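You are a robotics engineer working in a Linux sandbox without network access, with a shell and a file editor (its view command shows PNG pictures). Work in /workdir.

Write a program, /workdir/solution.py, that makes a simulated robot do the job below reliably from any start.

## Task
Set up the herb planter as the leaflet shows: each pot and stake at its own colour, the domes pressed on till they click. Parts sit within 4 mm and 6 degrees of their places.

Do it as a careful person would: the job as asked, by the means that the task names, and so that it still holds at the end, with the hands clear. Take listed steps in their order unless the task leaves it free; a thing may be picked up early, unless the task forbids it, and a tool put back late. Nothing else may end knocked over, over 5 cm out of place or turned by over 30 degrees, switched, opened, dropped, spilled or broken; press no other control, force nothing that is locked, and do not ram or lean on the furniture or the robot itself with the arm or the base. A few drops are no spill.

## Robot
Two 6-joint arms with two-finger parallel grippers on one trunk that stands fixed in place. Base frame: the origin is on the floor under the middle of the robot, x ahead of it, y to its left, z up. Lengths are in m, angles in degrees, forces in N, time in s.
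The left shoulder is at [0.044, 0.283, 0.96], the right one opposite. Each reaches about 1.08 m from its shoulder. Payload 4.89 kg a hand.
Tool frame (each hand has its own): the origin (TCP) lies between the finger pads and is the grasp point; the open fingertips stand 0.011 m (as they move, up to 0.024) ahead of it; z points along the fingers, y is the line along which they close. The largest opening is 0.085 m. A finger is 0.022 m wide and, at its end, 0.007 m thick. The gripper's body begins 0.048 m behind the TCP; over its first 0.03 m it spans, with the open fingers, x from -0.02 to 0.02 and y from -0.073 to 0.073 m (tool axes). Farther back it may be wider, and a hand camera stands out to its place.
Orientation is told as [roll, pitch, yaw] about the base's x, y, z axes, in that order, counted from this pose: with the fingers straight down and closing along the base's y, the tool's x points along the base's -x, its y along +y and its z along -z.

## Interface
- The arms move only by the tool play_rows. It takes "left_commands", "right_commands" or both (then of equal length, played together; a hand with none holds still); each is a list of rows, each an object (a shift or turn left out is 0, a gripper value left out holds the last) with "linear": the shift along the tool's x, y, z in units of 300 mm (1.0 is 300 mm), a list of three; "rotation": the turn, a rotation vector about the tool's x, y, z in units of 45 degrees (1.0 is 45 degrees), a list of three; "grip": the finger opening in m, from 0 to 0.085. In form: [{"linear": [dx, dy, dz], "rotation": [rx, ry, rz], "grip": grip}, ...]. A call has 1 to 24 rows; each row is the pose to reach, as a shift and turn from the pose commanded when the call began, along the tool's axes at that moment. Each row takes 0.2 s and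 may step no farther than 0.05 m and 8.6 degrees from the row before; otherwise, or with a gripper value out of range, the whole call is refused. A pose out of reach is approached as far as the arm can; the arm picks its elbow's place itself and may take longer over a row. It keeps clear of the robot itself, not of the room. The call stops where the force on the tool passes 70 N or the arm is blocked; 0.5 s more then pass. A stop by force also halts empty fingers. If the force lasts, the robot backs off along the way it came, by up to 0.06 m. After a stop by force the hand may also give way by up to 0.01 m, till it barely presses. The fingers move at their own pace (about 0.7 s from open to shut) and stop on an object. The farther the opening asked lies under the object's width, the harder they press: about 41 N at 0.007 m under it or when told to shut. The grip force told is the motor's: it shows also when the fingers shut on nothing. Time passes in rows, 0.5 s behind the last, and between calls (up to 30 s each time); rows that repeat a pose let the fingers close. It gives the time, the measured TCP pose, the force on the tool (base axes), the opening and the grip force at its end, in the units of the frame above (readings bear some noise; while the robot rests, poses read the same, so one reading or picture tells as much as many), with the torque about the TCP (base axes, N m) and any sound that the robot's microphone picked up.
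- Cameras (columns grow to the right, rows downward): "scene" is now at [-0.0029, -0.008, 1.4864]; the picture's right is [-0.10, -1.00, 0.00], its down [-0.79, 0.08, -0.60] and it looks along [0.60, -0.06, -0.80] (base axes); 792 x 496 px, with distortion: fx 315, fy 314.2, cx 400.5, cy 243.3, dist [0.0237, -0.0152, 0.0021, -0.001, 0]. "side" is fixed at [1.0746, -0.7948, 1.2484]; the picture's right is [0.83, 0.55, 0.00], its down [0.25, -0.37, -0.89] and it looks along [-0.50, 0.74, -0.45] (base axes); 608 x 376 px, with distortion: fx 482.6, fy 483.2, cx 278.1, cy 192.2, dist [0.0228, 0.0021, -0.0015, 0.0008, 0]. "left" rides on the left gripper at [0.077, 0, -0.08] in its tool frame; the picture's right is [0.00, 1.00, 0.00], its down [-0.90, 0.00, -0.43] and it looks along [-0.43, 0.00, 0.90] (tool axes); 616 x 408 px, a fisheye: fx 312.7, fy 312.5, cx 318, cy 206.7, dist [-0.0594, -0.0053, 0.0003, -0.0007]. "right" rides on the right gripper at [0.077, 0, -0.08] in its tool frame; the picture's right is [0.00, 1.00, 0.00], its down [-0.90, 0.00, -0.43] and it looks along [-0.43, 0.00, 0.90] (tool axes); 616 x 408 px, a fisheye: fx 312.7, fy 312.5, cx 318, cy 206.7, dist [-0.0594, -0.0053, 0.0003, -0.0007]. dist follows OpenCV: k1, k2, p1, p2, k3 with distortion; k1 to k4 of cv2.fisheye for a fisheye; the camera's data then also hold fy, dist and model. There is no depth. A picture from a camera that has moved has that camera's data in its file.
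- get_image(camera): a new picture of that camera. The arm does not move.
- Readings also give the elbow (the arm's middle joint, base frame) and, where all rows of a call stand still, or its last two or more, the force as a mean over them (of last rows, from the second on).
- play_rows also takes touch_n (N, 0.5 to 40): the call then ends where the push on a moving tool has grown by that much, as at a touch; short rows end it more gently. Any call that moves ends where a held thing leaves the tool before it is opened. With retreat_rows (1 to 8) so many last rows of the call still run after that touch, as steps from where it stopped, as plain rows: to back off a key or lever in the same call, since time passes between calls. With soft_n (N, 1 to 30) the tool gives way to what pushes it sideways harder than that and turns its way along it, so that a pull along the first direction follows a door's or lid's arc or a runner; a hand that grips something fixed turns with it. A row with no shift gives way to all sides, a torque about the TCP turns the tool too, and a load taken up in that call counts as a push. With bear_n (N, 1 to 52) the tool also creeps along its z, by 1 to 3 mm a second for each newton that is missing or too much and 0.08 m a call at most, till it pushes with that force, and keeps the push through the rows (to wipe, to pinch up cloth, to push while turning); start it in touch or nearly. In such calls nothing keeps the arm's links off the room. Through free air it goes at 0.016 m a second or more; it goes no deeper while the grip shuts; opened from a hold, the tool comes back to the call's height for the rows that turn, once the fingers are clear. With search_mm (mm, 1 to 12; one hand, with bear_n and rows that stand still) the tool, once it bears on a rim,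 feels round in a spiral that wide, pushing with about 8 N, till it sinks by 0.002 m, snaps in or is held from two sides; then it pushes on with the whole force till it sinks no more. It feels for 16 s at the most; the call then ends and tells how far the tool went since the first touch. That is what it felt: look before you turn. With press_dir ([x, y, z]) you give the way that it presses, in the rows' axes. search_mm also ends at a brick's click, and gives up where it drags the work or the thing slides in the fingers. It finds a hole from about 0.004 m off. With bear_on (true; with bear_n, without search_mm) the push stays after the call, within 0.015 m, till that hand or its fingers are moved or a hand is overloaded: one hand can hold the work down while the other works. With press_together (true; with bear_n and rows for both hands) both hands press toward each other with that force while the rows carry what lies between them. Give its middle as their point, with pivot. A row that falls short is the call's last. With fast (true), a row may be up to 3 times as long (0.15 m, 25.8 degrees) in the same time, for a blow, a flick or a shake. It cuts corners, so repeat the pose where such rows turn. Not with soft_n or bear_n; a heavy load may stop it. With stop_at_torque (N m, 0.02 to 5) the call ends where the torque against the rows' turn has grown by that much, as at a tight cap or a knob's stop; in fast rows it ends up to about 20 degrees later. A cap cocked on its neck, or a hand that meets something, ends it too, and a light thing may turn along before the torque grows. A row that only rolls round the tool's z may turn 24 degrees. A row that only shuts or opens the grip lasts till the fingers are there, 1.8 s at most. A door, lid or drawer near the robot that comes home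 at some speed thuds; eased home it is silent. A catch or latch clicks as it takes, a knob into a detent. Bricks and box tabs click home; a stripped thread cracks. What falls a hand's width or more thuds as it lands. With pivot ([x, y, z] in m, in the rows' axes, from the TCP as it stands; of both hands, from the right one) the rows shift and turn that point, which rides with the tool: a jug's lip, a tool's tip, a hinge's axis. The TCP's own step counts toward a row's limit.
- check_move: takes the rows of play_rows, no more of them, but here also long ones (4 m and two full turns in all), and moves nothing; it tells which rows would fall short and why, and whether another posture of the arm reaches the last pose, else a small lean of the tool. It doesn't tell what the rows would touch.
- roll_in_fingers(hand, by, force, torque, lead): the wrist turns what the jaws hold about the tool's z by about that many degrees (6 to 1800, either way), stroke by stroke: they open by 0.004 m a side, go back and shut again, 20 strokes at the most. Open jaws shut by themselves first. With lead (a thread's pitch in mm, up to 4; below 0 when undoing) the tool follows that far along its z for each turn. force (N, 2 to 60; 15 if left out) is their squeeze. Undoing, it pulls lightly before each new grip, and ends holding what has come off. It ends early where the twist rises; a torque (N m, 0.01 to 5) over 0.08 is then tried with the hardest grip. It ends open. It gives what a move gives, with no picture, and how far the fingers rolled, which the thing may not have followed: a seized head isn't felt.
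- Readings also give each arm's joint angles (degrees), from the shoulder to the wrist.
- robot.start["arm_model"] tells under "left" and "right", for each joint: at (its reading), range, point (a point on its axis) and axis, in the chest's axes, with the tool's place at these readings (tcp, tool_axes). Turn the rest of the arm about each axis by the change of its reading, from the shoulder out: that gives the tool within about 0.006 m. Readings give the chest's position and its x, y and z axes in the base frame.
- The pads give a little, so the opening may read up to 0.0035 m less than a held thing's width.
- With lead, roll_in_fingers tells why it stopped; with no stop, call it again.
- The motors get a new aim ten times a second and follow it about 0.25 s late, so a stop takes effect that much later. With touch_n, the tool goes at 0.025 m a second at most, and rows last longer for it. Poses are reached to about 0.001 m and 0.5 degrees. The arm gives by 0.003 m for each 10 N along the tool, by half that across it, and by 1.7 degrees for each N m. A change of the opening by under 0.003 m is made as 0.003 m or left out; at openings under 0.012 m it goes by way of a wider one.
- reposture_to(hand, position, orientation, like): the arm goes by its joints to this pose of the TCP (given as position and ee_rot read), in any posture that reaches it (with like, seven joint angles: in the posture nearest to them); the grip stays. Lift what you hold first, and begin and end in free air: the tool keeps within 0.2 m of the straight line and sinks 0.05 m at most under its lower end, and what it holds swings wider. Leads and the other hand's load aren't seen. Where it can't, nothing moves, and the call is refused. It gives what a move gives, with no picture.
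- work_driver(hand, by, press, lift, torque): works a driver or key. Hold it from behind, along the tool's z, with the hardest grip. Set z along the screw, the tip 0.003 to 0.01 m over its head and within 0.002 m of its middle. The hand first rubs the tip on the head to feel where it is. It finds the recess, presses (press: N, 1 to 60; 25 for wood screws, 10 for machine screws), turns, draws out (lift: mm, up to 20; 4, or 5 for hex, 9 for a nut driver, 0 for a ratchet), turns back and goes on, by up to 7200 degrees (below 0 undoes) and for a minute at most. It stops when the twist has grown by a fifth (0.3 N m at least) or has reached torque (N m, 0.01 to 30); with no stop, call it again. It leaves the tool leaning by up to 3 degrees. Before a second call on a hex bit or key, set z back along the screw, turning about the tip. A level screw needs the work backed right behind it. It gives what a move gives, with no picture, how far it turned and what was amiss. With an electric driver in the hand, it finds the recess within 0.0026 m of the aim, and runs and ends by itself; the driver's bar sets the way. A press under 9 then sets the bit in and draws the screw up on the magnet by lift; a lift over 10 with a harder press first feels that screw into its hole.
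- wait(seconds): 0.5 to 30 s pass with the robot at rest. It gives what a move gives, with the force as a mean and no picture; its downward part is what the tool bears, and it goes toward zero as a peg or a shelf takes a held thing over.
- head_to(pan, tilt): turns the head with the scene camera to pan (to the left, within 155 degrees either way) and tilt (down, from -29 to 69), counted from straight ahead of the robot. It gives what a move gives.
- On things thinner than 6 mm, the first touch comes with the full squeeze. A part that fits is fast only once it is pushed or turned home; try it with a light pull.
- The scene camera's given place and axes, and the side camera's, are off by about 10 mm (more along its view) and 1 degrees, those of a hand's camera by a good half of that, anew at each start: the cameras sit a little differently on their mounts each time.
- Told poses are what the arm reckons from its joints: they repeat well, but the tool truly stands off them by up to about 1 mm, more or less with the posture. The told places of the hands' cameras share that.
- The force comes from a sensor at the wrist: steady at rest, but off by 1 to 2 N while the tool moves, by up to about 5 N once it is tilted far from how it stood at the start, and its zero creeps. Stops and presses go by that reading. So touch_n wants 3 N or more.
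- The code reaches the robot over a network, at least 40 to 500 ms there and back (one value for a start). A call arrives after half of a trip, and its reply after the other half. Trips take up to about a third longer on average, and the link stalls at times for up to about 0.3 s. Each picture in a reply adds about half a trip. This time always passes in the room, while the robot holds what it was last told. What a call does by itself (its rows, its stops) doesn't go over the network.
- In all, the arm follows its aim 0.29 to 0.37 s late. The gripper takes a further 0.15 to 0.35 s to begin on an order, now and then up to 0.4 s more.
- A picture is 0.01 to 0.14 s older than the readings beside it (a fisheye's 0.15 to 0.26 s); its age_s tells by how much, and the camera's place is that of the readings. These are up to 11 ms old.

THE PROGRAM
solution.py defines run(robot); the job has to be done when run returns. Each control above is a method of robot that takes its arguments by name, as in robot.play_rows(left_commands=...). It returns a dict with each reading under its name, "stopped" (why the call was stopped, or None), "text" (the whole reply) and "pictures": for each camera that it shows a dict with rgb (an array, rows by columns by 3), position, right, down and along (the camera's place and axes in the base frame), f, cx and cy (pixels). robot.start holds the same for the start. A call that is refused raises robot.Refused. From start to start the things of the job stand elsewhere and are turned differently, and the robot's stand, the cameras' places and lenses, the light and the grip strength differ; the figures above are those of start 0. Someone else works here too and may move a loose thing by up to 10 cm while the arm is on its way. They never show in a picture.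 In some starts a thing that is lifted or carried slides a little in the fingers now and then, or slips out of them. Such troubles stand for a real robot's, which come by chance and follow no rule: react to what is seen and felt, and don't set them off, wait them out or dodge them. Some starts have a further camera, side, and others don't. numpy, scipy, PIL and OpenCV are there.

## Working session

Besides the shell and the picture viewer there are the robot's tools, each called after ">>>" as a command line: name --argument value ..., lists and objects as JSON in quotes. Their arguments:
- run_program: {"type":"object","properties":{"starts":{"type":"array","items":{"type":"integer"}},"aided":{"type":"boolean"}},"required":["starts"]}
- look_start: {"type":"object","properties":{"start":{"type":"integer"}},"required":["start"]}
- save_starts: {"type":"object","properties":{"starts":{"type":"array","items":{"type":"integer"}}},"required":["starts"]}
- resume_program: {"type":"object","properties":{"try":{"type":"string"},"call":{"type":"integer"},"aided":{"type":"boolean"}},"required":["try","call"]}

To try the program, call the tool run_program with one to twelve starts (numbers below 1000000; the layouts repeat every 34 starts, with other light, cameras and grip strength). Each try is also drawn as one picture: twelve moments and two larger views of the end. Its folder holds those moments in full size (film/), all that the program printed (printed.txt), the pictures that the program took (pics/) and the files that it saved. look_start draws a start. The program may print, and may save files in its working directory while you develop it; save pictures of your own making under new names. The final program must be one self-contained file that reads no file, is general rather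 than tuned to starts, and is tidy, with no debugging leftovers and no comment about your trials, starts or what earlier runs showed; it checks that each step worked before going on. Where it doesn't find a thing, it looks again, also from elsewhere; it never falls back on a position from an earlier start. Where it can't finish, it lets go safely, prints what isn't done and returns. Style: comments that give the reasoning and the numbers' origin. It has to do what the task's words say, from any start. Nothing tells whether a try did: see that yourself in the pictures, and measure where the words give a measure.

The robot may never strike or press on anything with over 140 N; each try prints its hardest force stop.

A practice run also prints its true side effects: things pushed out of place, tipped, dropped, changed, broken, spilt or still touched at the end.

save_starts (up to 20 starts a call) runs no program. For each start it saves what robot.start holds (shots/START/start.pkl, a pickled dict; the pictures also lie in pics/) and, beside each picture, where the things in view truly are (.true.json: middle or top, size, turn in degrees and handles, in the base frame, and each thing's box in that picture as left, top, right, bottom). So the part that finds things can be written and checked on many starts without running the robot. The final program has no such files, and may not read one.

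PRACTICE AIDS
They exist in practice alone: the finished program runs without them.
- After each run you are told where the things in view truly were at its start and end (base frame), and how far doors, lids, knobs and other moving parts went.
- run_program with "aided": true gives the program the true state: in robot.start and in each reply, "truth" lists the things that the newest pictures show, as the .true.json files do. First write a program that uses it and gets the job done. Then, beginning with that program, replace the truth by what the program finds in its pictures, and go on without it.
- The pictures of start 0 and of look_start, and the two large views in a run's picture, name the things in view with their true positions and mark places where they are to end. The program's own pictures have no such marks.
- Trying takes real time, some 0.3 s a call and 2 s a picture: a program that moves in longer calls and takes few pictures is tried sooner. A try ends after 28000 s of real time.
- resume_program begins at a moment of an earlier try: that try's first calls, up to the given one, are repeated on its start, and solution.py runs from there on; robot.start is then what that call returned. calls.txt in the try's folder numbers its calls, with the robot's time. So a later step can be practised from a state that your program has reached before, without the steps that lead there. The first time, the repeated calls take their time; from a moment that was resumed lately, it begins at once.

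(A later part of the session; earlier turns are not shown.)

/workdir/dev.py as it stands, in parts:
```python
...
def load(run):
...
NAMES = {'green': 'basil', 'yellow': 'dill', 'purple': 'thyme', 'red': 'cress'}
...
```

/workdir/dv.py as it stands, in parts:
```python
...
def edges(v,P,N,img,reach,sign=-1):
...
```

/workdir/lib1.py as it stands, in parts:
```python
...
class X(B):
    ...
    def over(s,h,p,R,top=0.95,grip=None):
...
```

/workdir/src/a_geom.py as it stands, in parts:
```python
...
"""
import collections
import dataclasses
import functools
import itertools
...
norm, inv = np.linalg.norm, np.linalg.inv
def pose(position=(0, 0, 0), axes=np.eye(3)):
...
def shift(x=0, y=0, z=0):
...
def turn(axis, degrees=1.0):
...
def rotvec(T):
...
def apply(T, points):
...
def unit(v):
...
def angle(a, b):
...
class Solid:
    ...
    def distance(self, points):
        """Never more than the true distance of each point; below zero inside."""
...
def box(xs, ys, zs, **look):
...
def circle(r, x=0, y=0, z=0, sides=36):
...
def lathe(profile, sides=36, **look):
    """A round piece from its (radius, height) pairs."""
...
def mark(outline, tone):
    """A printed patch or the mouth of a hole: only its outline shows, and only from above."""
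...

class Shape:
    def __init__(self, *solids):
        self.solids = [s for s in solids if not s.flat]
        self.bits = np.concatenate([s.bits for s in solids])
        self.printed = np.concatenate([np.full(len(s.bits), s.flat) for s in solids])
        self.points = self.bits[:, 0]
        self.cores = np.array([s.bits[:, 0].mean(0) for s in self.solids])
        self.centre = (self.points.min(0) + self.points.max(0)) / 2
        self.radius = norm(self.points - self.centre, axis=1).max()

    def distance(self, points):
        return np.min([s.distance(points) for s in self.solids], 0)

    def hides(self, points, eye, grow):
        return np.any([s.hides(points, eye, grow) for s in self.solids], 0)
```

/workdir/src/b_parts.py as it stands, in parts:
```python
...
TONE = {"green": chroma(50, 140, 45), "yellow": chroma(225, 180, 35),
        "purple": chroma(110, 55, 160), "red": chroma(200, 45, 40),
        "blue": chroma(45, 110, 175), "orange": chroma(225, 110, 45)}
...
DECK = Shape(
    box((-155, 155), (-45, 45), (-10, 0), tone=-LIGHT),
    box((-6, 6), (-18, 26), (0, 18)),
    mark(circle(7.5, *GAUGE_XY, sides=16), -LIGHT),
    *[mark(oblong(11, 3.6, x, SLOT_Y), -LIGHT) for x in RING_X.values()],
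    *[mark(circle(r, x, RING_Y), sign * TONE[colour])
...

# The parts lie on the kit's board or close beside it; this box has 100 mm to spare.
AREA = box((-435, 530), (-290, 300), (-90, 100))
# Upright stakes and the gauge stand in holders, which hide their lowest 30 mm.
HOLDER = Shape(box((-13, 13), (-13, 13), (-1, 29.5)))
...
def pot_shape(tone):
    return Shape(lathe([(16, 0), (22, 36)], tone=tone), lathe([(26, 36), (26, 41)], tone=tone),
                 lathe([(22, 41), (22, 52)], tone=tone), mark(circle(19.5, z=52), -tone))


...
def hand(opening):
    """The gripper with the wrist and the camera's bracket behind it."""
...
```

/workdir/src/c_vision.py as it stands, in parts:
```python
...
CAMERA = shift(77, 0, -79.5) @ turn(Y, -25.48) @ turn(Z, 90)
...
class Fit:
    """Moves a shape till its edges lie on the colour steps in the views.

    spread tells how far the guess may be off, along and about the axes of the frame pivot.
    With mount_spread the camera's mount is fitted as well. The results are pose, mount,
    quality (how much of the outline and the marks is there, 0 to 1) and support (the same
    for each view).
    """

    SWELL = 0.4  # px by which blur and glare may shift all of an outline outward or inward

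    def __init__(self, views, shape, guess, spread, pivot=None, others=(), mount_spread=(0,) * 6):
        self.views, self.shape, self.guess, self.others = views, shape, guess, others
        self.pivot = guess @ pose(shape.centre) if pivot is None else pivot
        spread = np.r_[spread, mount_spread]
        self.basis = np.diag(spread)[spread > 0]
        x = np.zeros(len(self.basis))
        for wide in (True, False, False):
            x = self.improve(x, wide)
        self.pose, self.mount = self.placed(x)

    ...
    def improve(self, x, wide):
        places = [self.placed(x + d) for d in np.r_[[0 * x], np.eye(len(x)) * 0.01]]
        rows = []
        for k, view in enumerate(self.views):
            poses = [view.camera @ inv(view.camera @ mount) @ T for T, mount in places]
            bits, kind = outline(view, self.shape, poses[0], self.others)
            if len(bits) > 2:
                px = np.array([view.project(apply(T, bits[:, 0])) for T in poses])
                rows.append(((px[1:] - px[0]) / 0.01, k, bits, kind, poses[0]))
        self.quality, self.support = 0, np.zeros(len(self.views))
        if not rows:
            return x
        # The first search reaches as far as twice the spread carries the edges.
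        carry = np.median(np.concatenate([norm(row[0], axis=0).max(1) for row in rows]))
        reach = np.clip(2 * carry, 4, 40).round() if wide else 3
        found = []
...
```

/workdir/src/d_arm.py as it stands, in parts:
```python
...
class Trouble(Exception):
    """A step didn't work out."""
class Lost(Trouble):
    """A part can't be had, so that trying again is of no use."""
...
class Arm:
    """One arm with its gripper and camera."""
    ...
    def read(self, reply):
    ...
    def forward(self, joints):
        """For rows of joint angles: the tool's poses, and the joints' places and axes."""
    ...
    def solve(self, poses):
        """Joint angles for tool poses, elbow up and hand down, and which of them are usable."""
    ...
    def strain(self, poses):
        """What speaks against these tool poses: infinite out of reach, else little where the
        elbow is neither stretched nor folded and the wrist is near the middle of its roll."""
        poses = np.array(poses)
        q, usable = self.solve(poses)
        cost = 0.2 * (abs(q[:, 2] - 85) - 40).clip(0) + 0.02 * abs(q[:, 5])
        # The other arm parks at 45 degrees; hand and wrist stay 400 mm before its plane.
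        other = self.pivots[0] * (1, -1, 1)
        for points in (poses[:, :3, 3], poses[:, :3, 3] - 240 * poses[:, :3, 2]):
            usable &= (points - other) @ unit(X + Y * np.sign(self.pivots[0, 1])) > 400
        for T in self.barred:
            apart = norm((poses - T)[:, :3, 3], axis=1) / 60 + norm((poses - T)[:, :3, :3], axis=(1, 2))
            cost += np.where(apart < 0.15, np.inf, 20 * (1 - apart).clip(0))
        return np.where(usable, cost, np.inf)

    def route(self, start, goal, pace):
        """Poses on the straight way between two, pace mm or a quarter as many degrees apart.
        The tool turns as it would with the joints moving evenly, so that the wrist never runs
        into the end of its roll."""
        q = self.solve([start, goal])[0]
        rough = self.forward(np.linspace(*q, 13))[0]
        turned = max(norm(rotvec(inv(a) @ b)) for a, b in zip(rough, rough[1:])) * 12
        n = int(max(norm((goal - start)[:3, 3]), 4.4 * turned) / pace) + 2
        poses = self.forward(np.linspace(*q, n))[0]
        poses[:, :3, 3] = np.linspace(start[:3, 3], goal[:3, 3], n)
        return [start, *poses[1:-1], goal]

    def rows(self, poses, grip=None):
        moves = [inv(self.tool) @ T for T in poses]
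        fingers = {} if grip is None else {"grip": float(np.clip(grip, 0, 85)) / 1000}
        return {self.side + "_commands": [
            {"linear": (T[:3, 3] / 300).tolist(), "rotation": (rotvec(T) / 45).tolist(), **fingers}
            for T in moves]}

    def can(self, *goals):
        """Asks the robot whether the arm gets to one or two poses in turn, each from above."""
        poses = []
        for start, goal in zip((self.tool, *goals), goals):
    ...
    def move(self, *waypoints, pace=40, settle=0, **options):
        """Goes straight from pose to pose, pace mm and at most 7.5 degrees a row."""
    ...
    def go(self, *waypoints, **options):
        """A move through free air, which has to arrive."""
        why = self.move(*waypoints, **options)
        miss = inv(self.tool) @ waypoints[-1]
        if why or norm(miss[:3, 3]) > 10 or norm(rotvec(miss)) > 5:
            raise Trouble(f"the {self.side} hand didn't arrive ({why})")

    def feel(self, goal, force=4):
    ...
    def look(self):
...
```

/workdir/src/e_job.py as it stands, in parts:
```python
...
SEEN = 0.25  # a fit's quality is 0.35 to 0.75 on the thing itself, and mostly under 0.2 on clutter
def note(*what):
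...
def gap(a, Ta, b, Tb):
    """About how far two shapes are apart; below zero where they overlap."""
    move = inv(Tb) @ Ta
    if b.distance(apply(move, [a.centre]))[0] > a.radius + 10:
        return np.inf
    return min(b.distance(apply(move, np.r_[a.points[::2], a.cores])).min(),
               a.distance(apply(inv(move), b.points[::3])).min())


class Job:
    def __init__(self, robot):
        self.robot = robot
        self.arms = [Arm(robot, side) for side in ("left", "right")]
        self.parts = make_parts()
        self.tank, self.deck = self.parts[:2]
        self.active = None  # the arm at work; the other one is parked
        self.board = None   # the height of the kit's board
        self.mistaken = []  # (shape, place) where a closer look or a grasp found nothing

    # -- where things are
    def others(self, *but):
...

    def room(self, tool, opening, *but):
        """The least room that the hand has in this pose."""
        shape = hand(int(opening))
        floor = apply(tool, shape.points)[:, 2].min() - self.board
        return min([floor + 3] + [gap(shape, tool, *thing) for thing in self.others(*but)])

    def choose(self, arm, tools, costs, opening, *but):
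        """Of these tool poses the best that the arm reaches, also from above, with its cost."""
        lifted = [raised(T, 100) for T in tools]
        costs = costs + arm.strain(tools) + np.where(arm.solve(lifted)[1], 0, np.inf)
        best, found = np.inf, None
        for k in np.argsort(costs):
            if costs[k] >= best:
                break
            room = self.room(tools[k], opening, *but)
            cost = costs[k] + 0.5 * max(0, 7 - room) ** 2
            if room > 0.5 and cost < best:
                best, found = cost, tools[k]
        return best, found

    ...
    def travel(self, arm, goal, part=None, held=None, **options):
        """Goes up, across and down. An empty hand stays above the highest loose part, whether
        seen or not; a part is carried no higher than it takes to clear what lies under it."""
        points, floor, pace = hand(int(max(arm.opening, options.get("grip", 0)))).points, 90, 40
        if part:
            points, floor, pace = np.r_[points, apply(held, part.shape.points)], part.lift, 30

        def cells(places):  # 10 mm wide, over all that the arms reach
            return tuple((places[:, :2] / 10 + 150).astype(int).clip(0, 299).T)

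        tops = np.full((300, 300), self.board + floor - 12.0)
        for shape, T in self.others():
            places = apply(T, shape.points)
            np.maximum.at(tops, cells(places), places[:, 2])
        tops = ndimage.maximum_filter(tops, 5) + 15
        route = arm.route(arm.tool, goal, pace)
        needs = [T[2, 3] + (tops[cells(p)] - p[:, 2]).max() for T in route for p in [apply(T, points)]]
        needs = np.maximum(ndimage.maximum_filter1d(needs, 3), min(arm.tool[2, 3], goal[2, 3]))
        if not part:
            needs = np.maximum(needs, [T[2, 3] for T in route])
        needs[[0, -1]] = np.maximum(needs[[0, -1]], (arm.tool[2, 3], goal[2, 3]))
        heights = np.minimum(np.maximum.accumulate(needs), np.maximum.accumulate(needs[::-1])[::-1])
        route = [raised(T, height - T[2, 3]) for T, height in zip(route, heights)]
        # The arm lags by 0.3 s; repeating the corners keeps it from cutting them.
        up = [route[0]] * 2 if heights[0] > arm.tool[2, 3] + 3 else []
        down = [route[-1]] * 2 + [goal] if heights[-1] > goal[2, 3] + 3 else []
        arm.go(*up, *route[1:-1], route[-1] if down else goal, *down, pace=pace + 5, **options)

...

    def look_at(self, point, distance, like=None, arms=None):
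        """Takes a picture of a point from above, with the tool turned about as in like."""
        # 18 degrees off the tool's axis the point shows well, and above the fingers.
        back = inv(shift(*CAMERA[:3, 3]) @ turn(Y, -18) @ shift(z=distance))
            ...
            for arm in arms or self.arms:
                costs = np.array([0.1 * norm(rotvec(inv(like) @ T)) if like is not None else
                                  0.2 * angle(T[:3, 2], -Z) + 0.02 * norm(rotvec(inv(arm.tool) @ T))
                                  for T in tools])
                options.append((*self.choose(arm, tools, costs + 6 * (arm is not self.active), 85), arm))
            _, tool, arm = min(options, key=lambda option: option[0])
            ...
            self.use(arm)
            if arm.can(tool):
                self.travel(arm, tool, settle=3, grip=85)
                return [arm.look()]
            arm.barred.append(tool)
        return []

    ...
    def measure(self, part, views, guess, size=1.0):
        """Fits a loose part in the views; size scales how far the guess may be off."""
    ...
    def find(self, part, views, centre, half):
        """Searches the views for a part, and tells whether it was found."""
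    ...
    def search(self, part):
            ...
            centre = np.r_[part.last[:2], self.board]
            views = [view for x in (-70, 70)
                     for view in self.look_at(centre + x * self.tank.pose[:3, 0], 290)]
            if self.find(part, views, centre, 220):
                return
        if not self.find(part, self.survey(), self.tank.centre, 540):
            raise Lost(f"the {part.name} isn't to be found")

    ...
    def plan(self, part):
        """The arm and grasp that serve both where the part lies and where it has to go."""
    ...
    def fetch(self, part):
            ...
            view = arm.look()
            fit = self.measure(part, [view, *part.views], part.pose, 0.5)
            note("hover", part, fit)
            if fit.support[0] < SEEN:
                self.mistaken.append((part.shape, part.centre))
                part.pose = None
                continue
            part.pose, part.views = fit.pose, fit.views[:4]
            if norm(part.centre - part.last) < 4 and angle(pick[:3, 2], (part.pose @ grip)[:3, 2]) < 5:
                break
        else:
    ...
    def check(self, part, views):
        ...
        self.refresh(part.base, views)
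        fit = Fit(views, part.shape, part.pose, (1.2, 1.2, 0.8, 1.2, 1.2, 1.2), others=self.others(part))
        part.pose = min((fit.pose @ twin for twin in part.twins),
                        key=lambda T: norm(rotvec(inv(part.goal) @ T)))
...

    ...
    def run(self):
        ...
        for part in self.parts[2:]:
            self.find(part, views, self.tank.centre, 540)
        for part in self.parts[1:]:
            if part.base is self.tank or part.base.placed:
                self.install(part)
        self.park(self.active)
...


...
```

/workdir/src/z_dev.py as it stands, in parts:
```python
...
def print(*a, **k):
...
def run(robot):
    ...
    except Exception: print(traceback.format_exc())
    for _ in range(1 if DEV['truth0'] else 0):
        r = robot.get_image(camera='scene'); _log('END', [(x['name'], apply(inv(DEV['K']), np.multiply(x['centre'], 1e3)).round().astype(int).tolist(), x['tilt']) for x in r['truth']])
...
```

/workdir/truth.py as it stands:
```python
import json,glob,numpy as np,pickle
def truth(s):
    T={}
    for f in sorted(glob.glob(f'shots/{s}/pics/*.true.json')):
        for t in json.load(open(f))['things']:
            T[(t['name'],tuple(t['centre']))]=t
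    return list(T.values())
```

View /workdir/v/a.png

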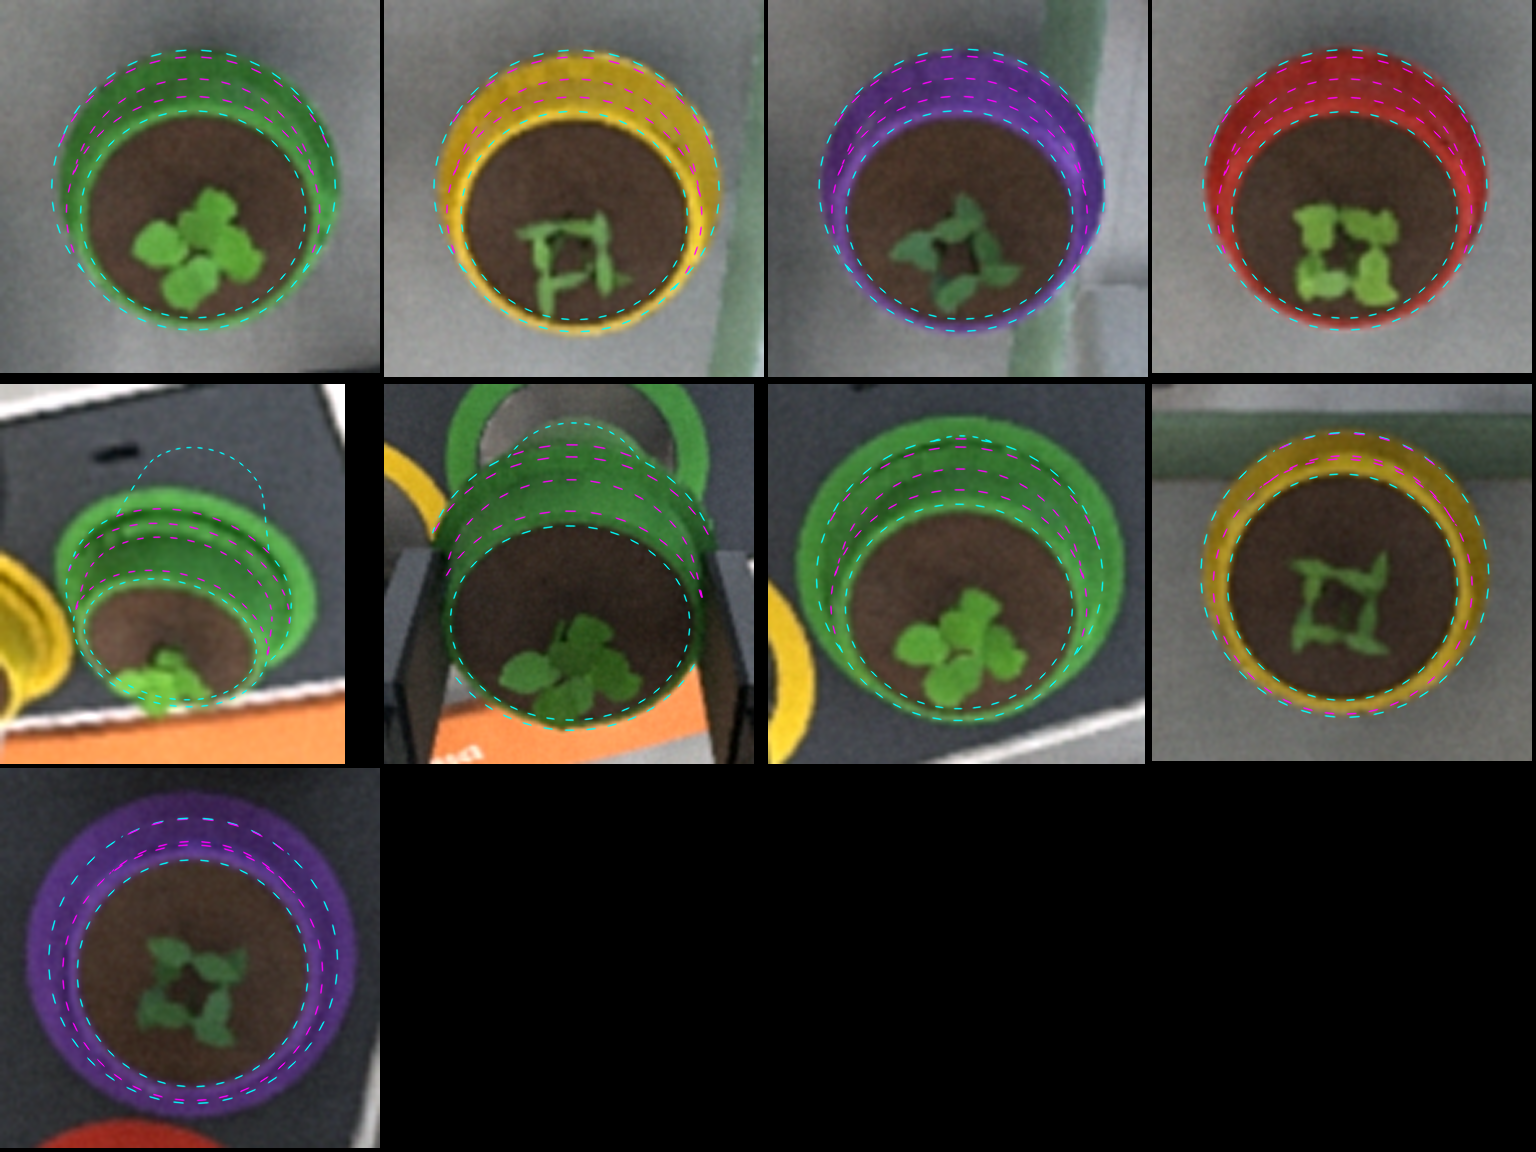

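```bash
cd /workdir && cat > t12.py <<'E'
from dev import *
cases=[];seated=[]
for run in ('017_start0','017_start2','017_start11','017_start13','017_start29'):
    d=load(run)
    for e in d['events']:
        if e['what'] in('hover','check') and e['part'].endswith('pot') and not e['part'].startswith('dome') and e['shot']<50:
            col=e['part'].split()[0]
            t=[t for t in d['shots'][e['shot']]['truth'] if t['name']==NAMES[col]+' seedling pot'][0]
            if t['tilt']<3: (cases if e['what']=='hover' else seated).append((d['v'][e['views']],col,shift(*np.multiply(t['centre'],1e3))@shift(z=-35),e))
print(len(cases),len(seated))
def mk(tone,sz=52,sr=19.5,f0=36,f1=41,fr=26,r0=16,top=52):
    return Shape(lathe([(r0, 0), (22, f0)], tone=tone), lathe([(fr, f0), (fr, f1)], tone=tone),
                 lathe([(22, f1), (22, top)], tone=tone), mark(circle(sr, z=sz), -tone))
for kw in ({},dict(sz=53),dict(sz=54),dict(sz=53,sr=19.8),dict(sz=53,sr=20.1),dict(sz=53,f0=37),dict(sz=53,r0=17),dict(sz=53,f1=40),dict(sz=53.5,sr=19.8)):
    S={c:mk(TONE[c],**kw) for c in NAMES}; out=[]
    for vs,col,T,e in cases[::2]:
        f=Fit(vs,S[col],T,(2,2,2,2,2,0)); out.append((f.quality,(f.pose-T)[2,3],angle(f.pose[:3,2],Z)))
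    print(kw,np.mean(out,0),np.std(out,0))
S={c:mk(np.zeros(3),sz=53) for c in NAMES};S2={c:mk(TONE[c],sz=53) for c in NAMES}
for vs,col,T,e in seated:
    oth=[(DECK,e['poses']['deck'])]
    r=[]
    for s in (S,S2):
        f=Fit(vs,s[col],T,(1.2,1.2,.8,1.2,1.2,1.2),others=oth); r+=[round(f.quality,2),(f.pose-T)[:3,3]]
    print(col,*r)
E
python t12.py
```

```text
21 17
{} [0.62 0.8  1.64] [0.08 0.39 0.23]
{'sz': 53} [0.61 0.17 1.22] [0.07 0.39 0.21]
{'sz': 54} [ 0.58 -0.53  0.82] [0.07 0.45 0.23]
{'sz': 53, 'sr': 19.8} [0.56 0.06 1.69] [0.07 0.38 0.23]
{'sz': 53, 'sr': 20.1} [0.48 0.02 2.2 ] [0.06 0.37 0.22]
{'sz': 53, 'f0': 37} [0.6  0.12 1.33] [0.08 0.39 0.22]
{'sz': 53, 'r0': 17} [0.62 0.32 0.62] [0.07 0.34 0.28]
{'sz': 53, 'f1': 40} [0.61 0.21 1.15] [0.07 0.38 0.21]
{'sz': 53.5, 'sr': 19.8} [ 0.55 -0.28  1.52] [0.07 0.39 0.24]
green 0.68 [-0.26  0.26  0.26] 0.41 [-0.19  0.2   0.23]
yellow 0.7 [ 0.03  0.82 -0.16] 0.47 [-0.04  0.71 -0.12]
green 0.64 [ 0.08 -0.45 -0.05] 0.4 [ 0.24 -0.46 -0.04]
yellow 0.64 [-0.01  0.19 -0.07] 0.39 [-0.03  0.06 -0.11]
purple 0.63 [-0.11 -0.22 -0.05] 0.36 [-0.18 -0.28 -0.07]
red 0.6 [ 0.23 -0.29  0.  ] 0.4 [ 0.11 -0.18 -0.04]
green 0.66 [-1.07 -0.22  0.08] 0.39 [-1.12 -0.48  0.24]
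yellow 0.74 [-0.32 -0.05 -0.32] 0.46 [-0.11 -0.1  -0.43]
red 0.61 [-0.72 -0.71  0.1 ] 0.39 [-0.55 -0.46  0.04]
green 0.64 [-0.86 -0.25  0.09] 0.39 [-0.84  0.02  0.03]
yellow 0.64 [-0.76  0.19 -1.09] 0.23 [-0.77 -0.06 -1.14]
purple 0.6 [-0.63  0.19 -0.63] 0.07 [-0.49 -0.14 -0.57]
red 0.69 [-0.52  0.3   0.13] 0.48 [-0.43  0.36  0.22]
green 0.69 [-0.15  0.03  0.55] 0.45 [-0.22  0.12  0.55]
yellow 0.79 [-0.42  0.4   0.37] 0.48 [-0.37  0.41  0.35]
purple 0.55 [ 0.69 -0.26  0.5 ] 0.45 [-0.07  0.06  0.33]
red 0.71 [-0.15 -0.09  0.45] 0.53 [-0.19  0.    0.42]
```

```bash
cd /workdir && cp -r src old/src_017 && python - <<'E'
import re
def sub(f,a,b,n=1):
    s=open(f).read(); assert s.count(a)>=1,(f,a); assert n!=1 or s.count(a)==1,(f,a,s.count(a)); open(f,'w').write(s.replace(a,b))
A,B,C,D,E_='src/a_geom.py','src/b_parts.py','src/c_vision.py','src/d_arm.py','src/e_job.py'
sub(A,'''class Shape:
    def __init__(self, *solids):
        self.solids = [s for s in solids if not s.flat]
''','''class Shape:
    """A thing as it shows in pictures. Its bulk adds what is in the way but has no plain edges."""

    def __init__(self, *solids, more=None):
        self.bulk = Shape(*solids, more) if more else self
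        self.solids = [s for s in solids if not s.flat]
''')
sub(B,'''    return Shape(lathe([(16, 0), (22, 36)], tone=tone), lathe([(26, 36), (26, 41)], tone=tone),
                 lathe([(22, 41), (22, 52)], tone=tone), mark(circle(19.5, z=52), -tone))''',
'''    seedling = lathe([(15, 52), (15, 70)], sides=12)
    return Shape(lathe([(17, 0), (22, 36)], tone=tone), lathe([(26, 36), (26, 41)], tone=tone),
                 lathe([(22, 41), (22, 52)], tone=tone), mark(circle(19.5, z=53), -tone), more=seedling)''')
sub(B,"AREA = box((-435, 530), (-290, 300), (-90, 100))","AREA = box((-375, 530), (-240, 300), (-90, 100))")
sub(B,"# The parts lie on the kit's board or close beside it; this box has 100 mm to spare.","# The parts lie on the kit's board or close beside it (tank frame).")
# vision: tone-free fits
sub(C,'''    def __init__(self, views, shape, guess, spread, pivot=None, others=(), mount_spread=(0,) * 6):
        self.views, self.shape, self.guess, self.others = views, shape, guess, others
''','''    def __init__(self, views, shape, guess, spread, pivot=None, others=(), toned=True,
                 mount_spread=(0,) * 6):
        self.views, self.shape, self.guess = views, shape, guess
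        self.others, self.toned = others, toned
''')
sub(C,'''            if len(bits) > 2:
''','''            bits[:, 4] *= self.toned
            if len(bits) > 2:
''')
sub(C,'''    With mount_spread the camera's mount is fitted as well. The results are pose, mount,
    quality (how much of the outline and the marks is there, 0 to 1) and support (the same
    for each view).''','''    Unless toned, any colour step counts, as it has to for a pot on a ring of its own colour.
    With mount_spread the camera's mount is fitted as well. The results are pose, mount,
    quality (how much of the outline and the marks is there, 0 to 1) and support (the same
    for each view).''')
# arm
sub(D,'''        cost = 0.2 * (abs(q[:, 2] - 85) - 40).clip(0) + 0.02 * abs(q[:, 5])
''','''        cost = 0.2 * (abs(q[:, 2] - 85) - 40).clip(0) + 0.02 * abs(q[:, 5])
        cost += 0.6 * (-q[:, 1] - 12).clip(0)  # no camera sees where an elbow swings back to
''')
sub(D,'''    def route(self, start, goal, pace):''','''    def links(self, tool):
        """Points along the forearm and the wrist; their housings reach 65 mm from these."""
        places = self.forward(self.solve([tool])[0])[1][0]
        return np.concatenate([np.linspace(a, b, 8) for a, b in zip(places[2:], places[3:])])

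    def route(self, start, goal, pace):''')
sub(D,'''        moves = [inv(self.tool) @ T for T in poses]
        fingers = {} if grip is None else {"grip": float(np.clip(grip, 0, 85)) / 1000}
        return {self.side + "_commands": [
            {"linear": (T[:3, 3] / 300).tolist(), "rotation": (rotvec(T) / 45).tolist(), **fingers}
            for T in moves]}
''','''        fingers = {} if grip is None else {"grip": float(np.clip(grip, 0, 85)) / 1000}
        rows, spin = [], np.zeros(3)
        for T in inv(self.tool) @ np.array(poses):
            # Past half a turn the rotation vector has to grow on instead of flipping over.
            spin = min(rotvec(T), rotvec(T) - 360 * unit(rotvec(T)), key=lambda r: norm(r - spin))
            rows.append({"linear": (T[:3, 3] / 300).tolist(), "rotation": (spin / 45).tolist(), **fingers})
        return {self.side + "_commands": rows}
''')
sub(D,'''        """A move through free air, which has to arrive."""
        why = self.move(*waypoints, **options)
        miss = inv(self.tool) @ waypoints[-1]
        if why or norm(miss[:3, 3]) > 10 or norm(rotvec(miss)) > 5:
            raise Trouble(f"the {self.side} hand didn't arrive ({why})")
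''','''        """A move through free air. If it is blocked, the hand goes back the way it came."""
        def apart(T):
            return norm((T - self.tool)[:3, 3]) + 2 * norm(rotvec(inv(T) @ self.tool))

        way = [self.tool, *waypoints]
        why = self.move(*waypoints, **options)
        if why and "left the tool" in why:
            raise Trouble("the part slipped out of the fingers")
        if why or apart(way[-1]) > 15:
            self.barred.append(way[-1])
            self.move(*way[max(0, np.argmin([apart(T) for T in way]) - 1)::-1], pace=20)
            raise Trouble(f"the {self.side} arm was held up")
''')
# job
sub(E_,'''    move = inv(Tb) @ Ta
''','''    a, b, move = a.bulk, b.bulk, inv(Tb) @ Ta
''')
sub(E_,'''        self.mistaken = []  # (shape, place) where a closer look or a grasp found nothing
''','''        self.holders = []   # poses of the holders in which stakes and gauge stood
        self.mistaken = []  # (shape, place) where a closer look or a grasp found nothing
''')
sub(E_,'''    def room(self, tool, opening, *but):
        """The least room that the hand has in this pose."""
        shape = hand(int(opening))
        floor = apply(tool, shape.points)[:, 2].min() - self.board
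        return min([floor + 3] + [gap(shape, tool, *thing) for thing in self.others(*but)])
''','''    def obstacles(self, *but):
        return self.others(*but) + [(HOLDER, T) for T in self.holders]

    def room(self, arm, tool, opening, *but):
        """The least room that hand and arm have in this pose."""
        shape, links = hand(int(opening)), arm.links(tool)
        gaps = [min(gap(shape, tool, other, T), other.distance(apply(inv(T), links)).min() - 65)
                for other, T in self.obstacles(*but)]
        return min([apply(tool, shape.points)[:, 2].min() - self.board + 3] + gaps)
''')
sub(E_,"room = self.room(tools[k], opening, *but)","room = self.room(arm, tools[k], opening, *but)")
sub(E_,"apply(held, part.shape.points)], part.lift, 30","apply(held, part.shape.bulk.points)], part.lift, 30")
sub(E_,'''        for shape, T in self.others():
            places = apply(T, shape.points)
''','''        for shape, T in self.obstacles():
            places = apply(T, shape.bulk.points)
''')
sub(E_,'''            if arm.can(tool):
                self.travel(arm, tool, settle=3, grip=85)
                return [arm.look()]
            arm.barred.append(tool)
''','''            if not arm.can(tool):
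                arm.barred.append(tool)
                continue
            with contextlib.suppress(Trouble):
                self.travel(arm, tool, settle=3, grip=85)
                return [arm.look()]
''')
sub(A,"import collections\n","import collections\nimport contextlib\n")
sub(E_,'''            fit = self.measure(part, [view, *part.views], part.pose, 0.5)
            note("hover", part, fit)
            if fit.support[0] < SEEN:
''','''            fit = self.measure(part, [view], part.pose, 0.4)
            note("hover", part, fit)
            if fit.quality < SEEN:
''')
sub(E_,'''            part.pose, part.views = fit.pose, fit.views[:4]
''','''            if norm(apply(fit.pose, part.shape.centre) - part.centre) > 5:
                part.views = []  # it has been moved since they were taken
            fit = self.measure(part, [view, *part.views[:3]], fit.pose, 0.3)
            note("hover2", part, fit)
            part.pose, part.views = fit.pose, fit.views
''')
sub(E_,"fit = Fit(views, part.shape, part.pose, (1.2, 1.2, 0.8, 1.2, 1.2, 1.2), others=self.others(part))",
 "fit = Fit(views, part.shape, part.pose, (1.2, 1.2, 0.8, 1.2, 1.2, 1.2),\n                  others=self.others(part), toned=False)")
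sub(E_,'''            self.find(part, views, self.tank.centre, 540)
        for part in self.parts[1:]:
            if part.base is self.tank or part.base.placed:
''','''            if self.find(part, views, self.tank.centre, 540) and part.lift > 30:
                self.holders.append(part.pose)
        for part in self.parts[1:]:
            pot = [p for p in self.parts if part.name.endswith("the " + p.name)]
            if part.base is self.tank or part.base.placed and all(p.placed for p in pot):
''')
sub(E_,'''            views = [view for x in (-70, 70)
                     for view in self.look_at(centre + x * self.tank.pose[:3, 0], 290)]
            if self.find(part, views, centre, 220):
                return
''','''            views = [view for yaw, lean in ((0, 28), (90, 28), (0, -28), (90, -28))
                     for view in self.look_at(centre, 270, slant=apply(turn(Z, yaw) @ turn(Y, lean), Z))]
            note("searching", part, len(views))
            if self.find(part, views, centre, 220):
                return
            raise Lost(f"the {part.name} isn't to be found")
''')
sub(E_,'''    def look_at(self, point, distance, like=None, arms=None):
        """Takes a picture of a point from above, with the tool turned about as in like."""
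''','''    def look_at(self, point, distance, like=None, arms=None, slant=None):
        """Takes a picture of a point from above, if it can with the tool turned about as in
        like, or from the direction slant."""
''')
sub(E_,'''                costs = np.array([0.1 * norm(rotvec(inv(like) @ T)) if like is not None else
''','''                costs = np.array([0.1 * norm(rotvec(inv(like) @ T)) if like is not None else
                                  0.05 * angle(T[:3, 2], -Z) + 0.02 * norm(rotvec(inv(arm.tool) @ T))
                                  + 0.3 * angle((T @ CAMERA)[:3, 3] - point, slant) if slant is not None else
''')
E
sed -i 's/for _ in range(1 if DEV/for _ in range(1 if DEV/' src/z_dev.py; cat t7.py; ./mkdev.sh && python -c "import ast;ast.parse(open('solution.py').read())"
```

```text
from dev import *
import dev
from truth import truth
class R: pass
NAMES = {'green': 'basil', 'yellow': 'dill', 'purple': 'thyme', 'red': 'cress'}
def setup(s):
    r=R(); r.start=pickle.load(open(f'shots/{s}/start.pkl','rb')); J=Job(r); T=truth(s); J.board=751
    dk=[x for x in T if x['name']=='pot deck'][0]; K=pose(np.multiply(dk['centre'],1e3)*[1,1,0])@turn(Z,dk['yaw'])
    domes=[x for x in T if 'dome' in x['name']]
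    for p in J.parts:
        n=p.name.split()
        if n[0]=='tank': p.pose=K@shift(0,132,816); continue
        key = {'deck': 'pot deck', 'gauge': 'water gauge', 'mast': 'lamp mast', 'lamp': 'grow lamp','dome':'x'}.get(n[0]) or NAMES[n[0]] + (' seedling pot' if n[1] == 'pot' else ' stake')
        x=domes.pop() if key=='x' else [x for x in T if x['name']==key][0]
        c=np.array({'pot': (0, 0, 35), 'deck': (0, 0, 4)}.get(n[-1] if n[0] != 'dome' else '', p.shape.centre),float)
        p.pose=pose(np.multiply(x['centre'],1e3))@turn(Z,x['yaw'])@(turn(X,90) if n[0]=='mast' else np.eye(4))@shift(*-c)
    return J,K
if __name__=='__main__':
  import sys
  for s in map(int,sys.argv[1:]):
    J,K=setup(s); out=[]; t=time.time()
    def note(w,p,cost,arm,g,a,b): out.append(f"{p.name[:6]}:{arm.side[0]}{cost:.0f}/{angle(a[:3,2],-Z):.0f}")
    Job.plan.__globals__['note']=note
    for p in J.parts[1:]:
        try: J.active=J.plan(p)[0]
        except Trouble as e: out.append(str(e).upper())
        p.pose=p.goal
    print(s,f'{time.time()-t:.0f}s',' '.join(out))
```

```bash
cd /workdir && grep -n "seedling = \|def links\|self.holders\|slant" src/*.py | head -20 && python - <<'E'
s=open('t7.py').read()
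s=s.replace("    Job.plan.__globals__['note']=note\n","    Job.plan.__globals__['note']=note; Arm.can=lambda *a:True; Job.park=lambda *a:None\n    J.holders=[p.pose for p in J.parts if p.lift>30]\n")
s=s.replace("""{angle(a[:3,2],-Z):.0f}")""","""{angle(a[:3,2],-Z):.0f}/q{arm.solve([a])[0][0,1]:.0f}")""")
open('t7.py','w').write(s)
E
timeout 550 python t7.py 0 9 13 28 11
```

```text
src/b_parts.py:42:    seedling = lathe([(15, 52), (15, 70)], sides=12)
src/c_vision.py:249:    level cut stands out from the band round it on all its long sides. Seen aslant, an upright
src/d_arm.py:93:    def links(self, tool):
src/e_job.py:27:        self.holders = []   # poses of the holders in which stakes and gauge stood
src/e_job.py:39:        return self.others(*but) + [(HOLDER, T) for T in self.holders]
src/e_job.py:103:    def look_at(self, point, distance, like=None, arms=None, slant=None):
src/e_job.py:105:        like, or from the direction slant."""
src/e_job.py:115:                                  + 0.3 * angle((T @ CAMERA)[:3, 3] - point, slant) if slant is not None else
src/e_job.py:225:                     for view in self.look_at(centre, 270, slant=apply(turn(Z, yaw) @ turn(Y, lean), Z))]
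src/e_job.py:451:                self.holders.append(part.pose)
0 26s deck:r4/0/q26 green :r0/0/q30 yellow:r1/0/q22 purple:r1/0/q38 red po:r0/0/q21 dome f:r1/0/q37 dome f:r1/0/q49 dome f:r1/0/q43 dome f:r0/0/q46 green :r2/0/q51 yellow:r2/0/q39 purple:r3/0/q58 red st:r3/0/q45 gauge:r12/0/q50 mast:r17/45/q56 lamp:l4/0/q52
9 22s deck:l7/0/q28 green :l6/0/q-2 yellow:l6/0/q-7 purple:l10/15/q-11 red po:l3/0/q6 dome f:l1/0/q53 dome f:l1/0/q61 dome f:l5/15/q68 dome f:l0/0/q49 green :l12/0/q-10 yellow:l11/0/q-11 purple:l10/0/q-7 red st:l11/0/q-12 gauge:l11/0/q44 mast:l17/45/q66 lamp:l16/15/q28
13 23s deck:l6/0/q26 green :l7/0/q-4 yellow:l9/15/q-9 purple:l13/15/q-15 red po:l4/0/q4 dome f:l1/0/q53 dome f:l1/0/q61 dome f:l5/15/q63 dome f:l0/0/q49 green :l11/0/q-7 yellow:l11/0/q-11 purple:l9/0/q-3 red st:l11/0/q-10 gauge:l11/0/q44 mast:l17/45/q65 lamp:l1/0/q28
28 20s deck:l6/0/q26 green :l6/0/q-1 yellow:l6/0/q-11 purple:l10/15/q-12 red po:l4/0/q3 dome f:l2/0/q49 dome f:l1/0/q60 dome f:l2/0/q68 dome f:l0/0/q49 green :l11/0/q-7 yellow:l11/0/q-11 purple:l9/0/q-3 red st:l11/0/q-10 gauge:l11/0/q44 mast:l17/45/q65 lamp:l1/0/q28
11 26s deck:r4/0/q35 green :r0/0/q40 yellow:r1/0/q32 purple:r1/0/q44 red po:r0/0/q31 dome f:r1/0/q44 dome f:r1/0/q63 dome f:r1/0/q45 dome f:r1/0/q54 green :r5/15/q58 yellow:r2/0/q51 purple:r6/15/q66 red st:r3/0/q58 gauge:r13/30/q51 mast:r17/45/q64 lamp:l19/15/q55
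```

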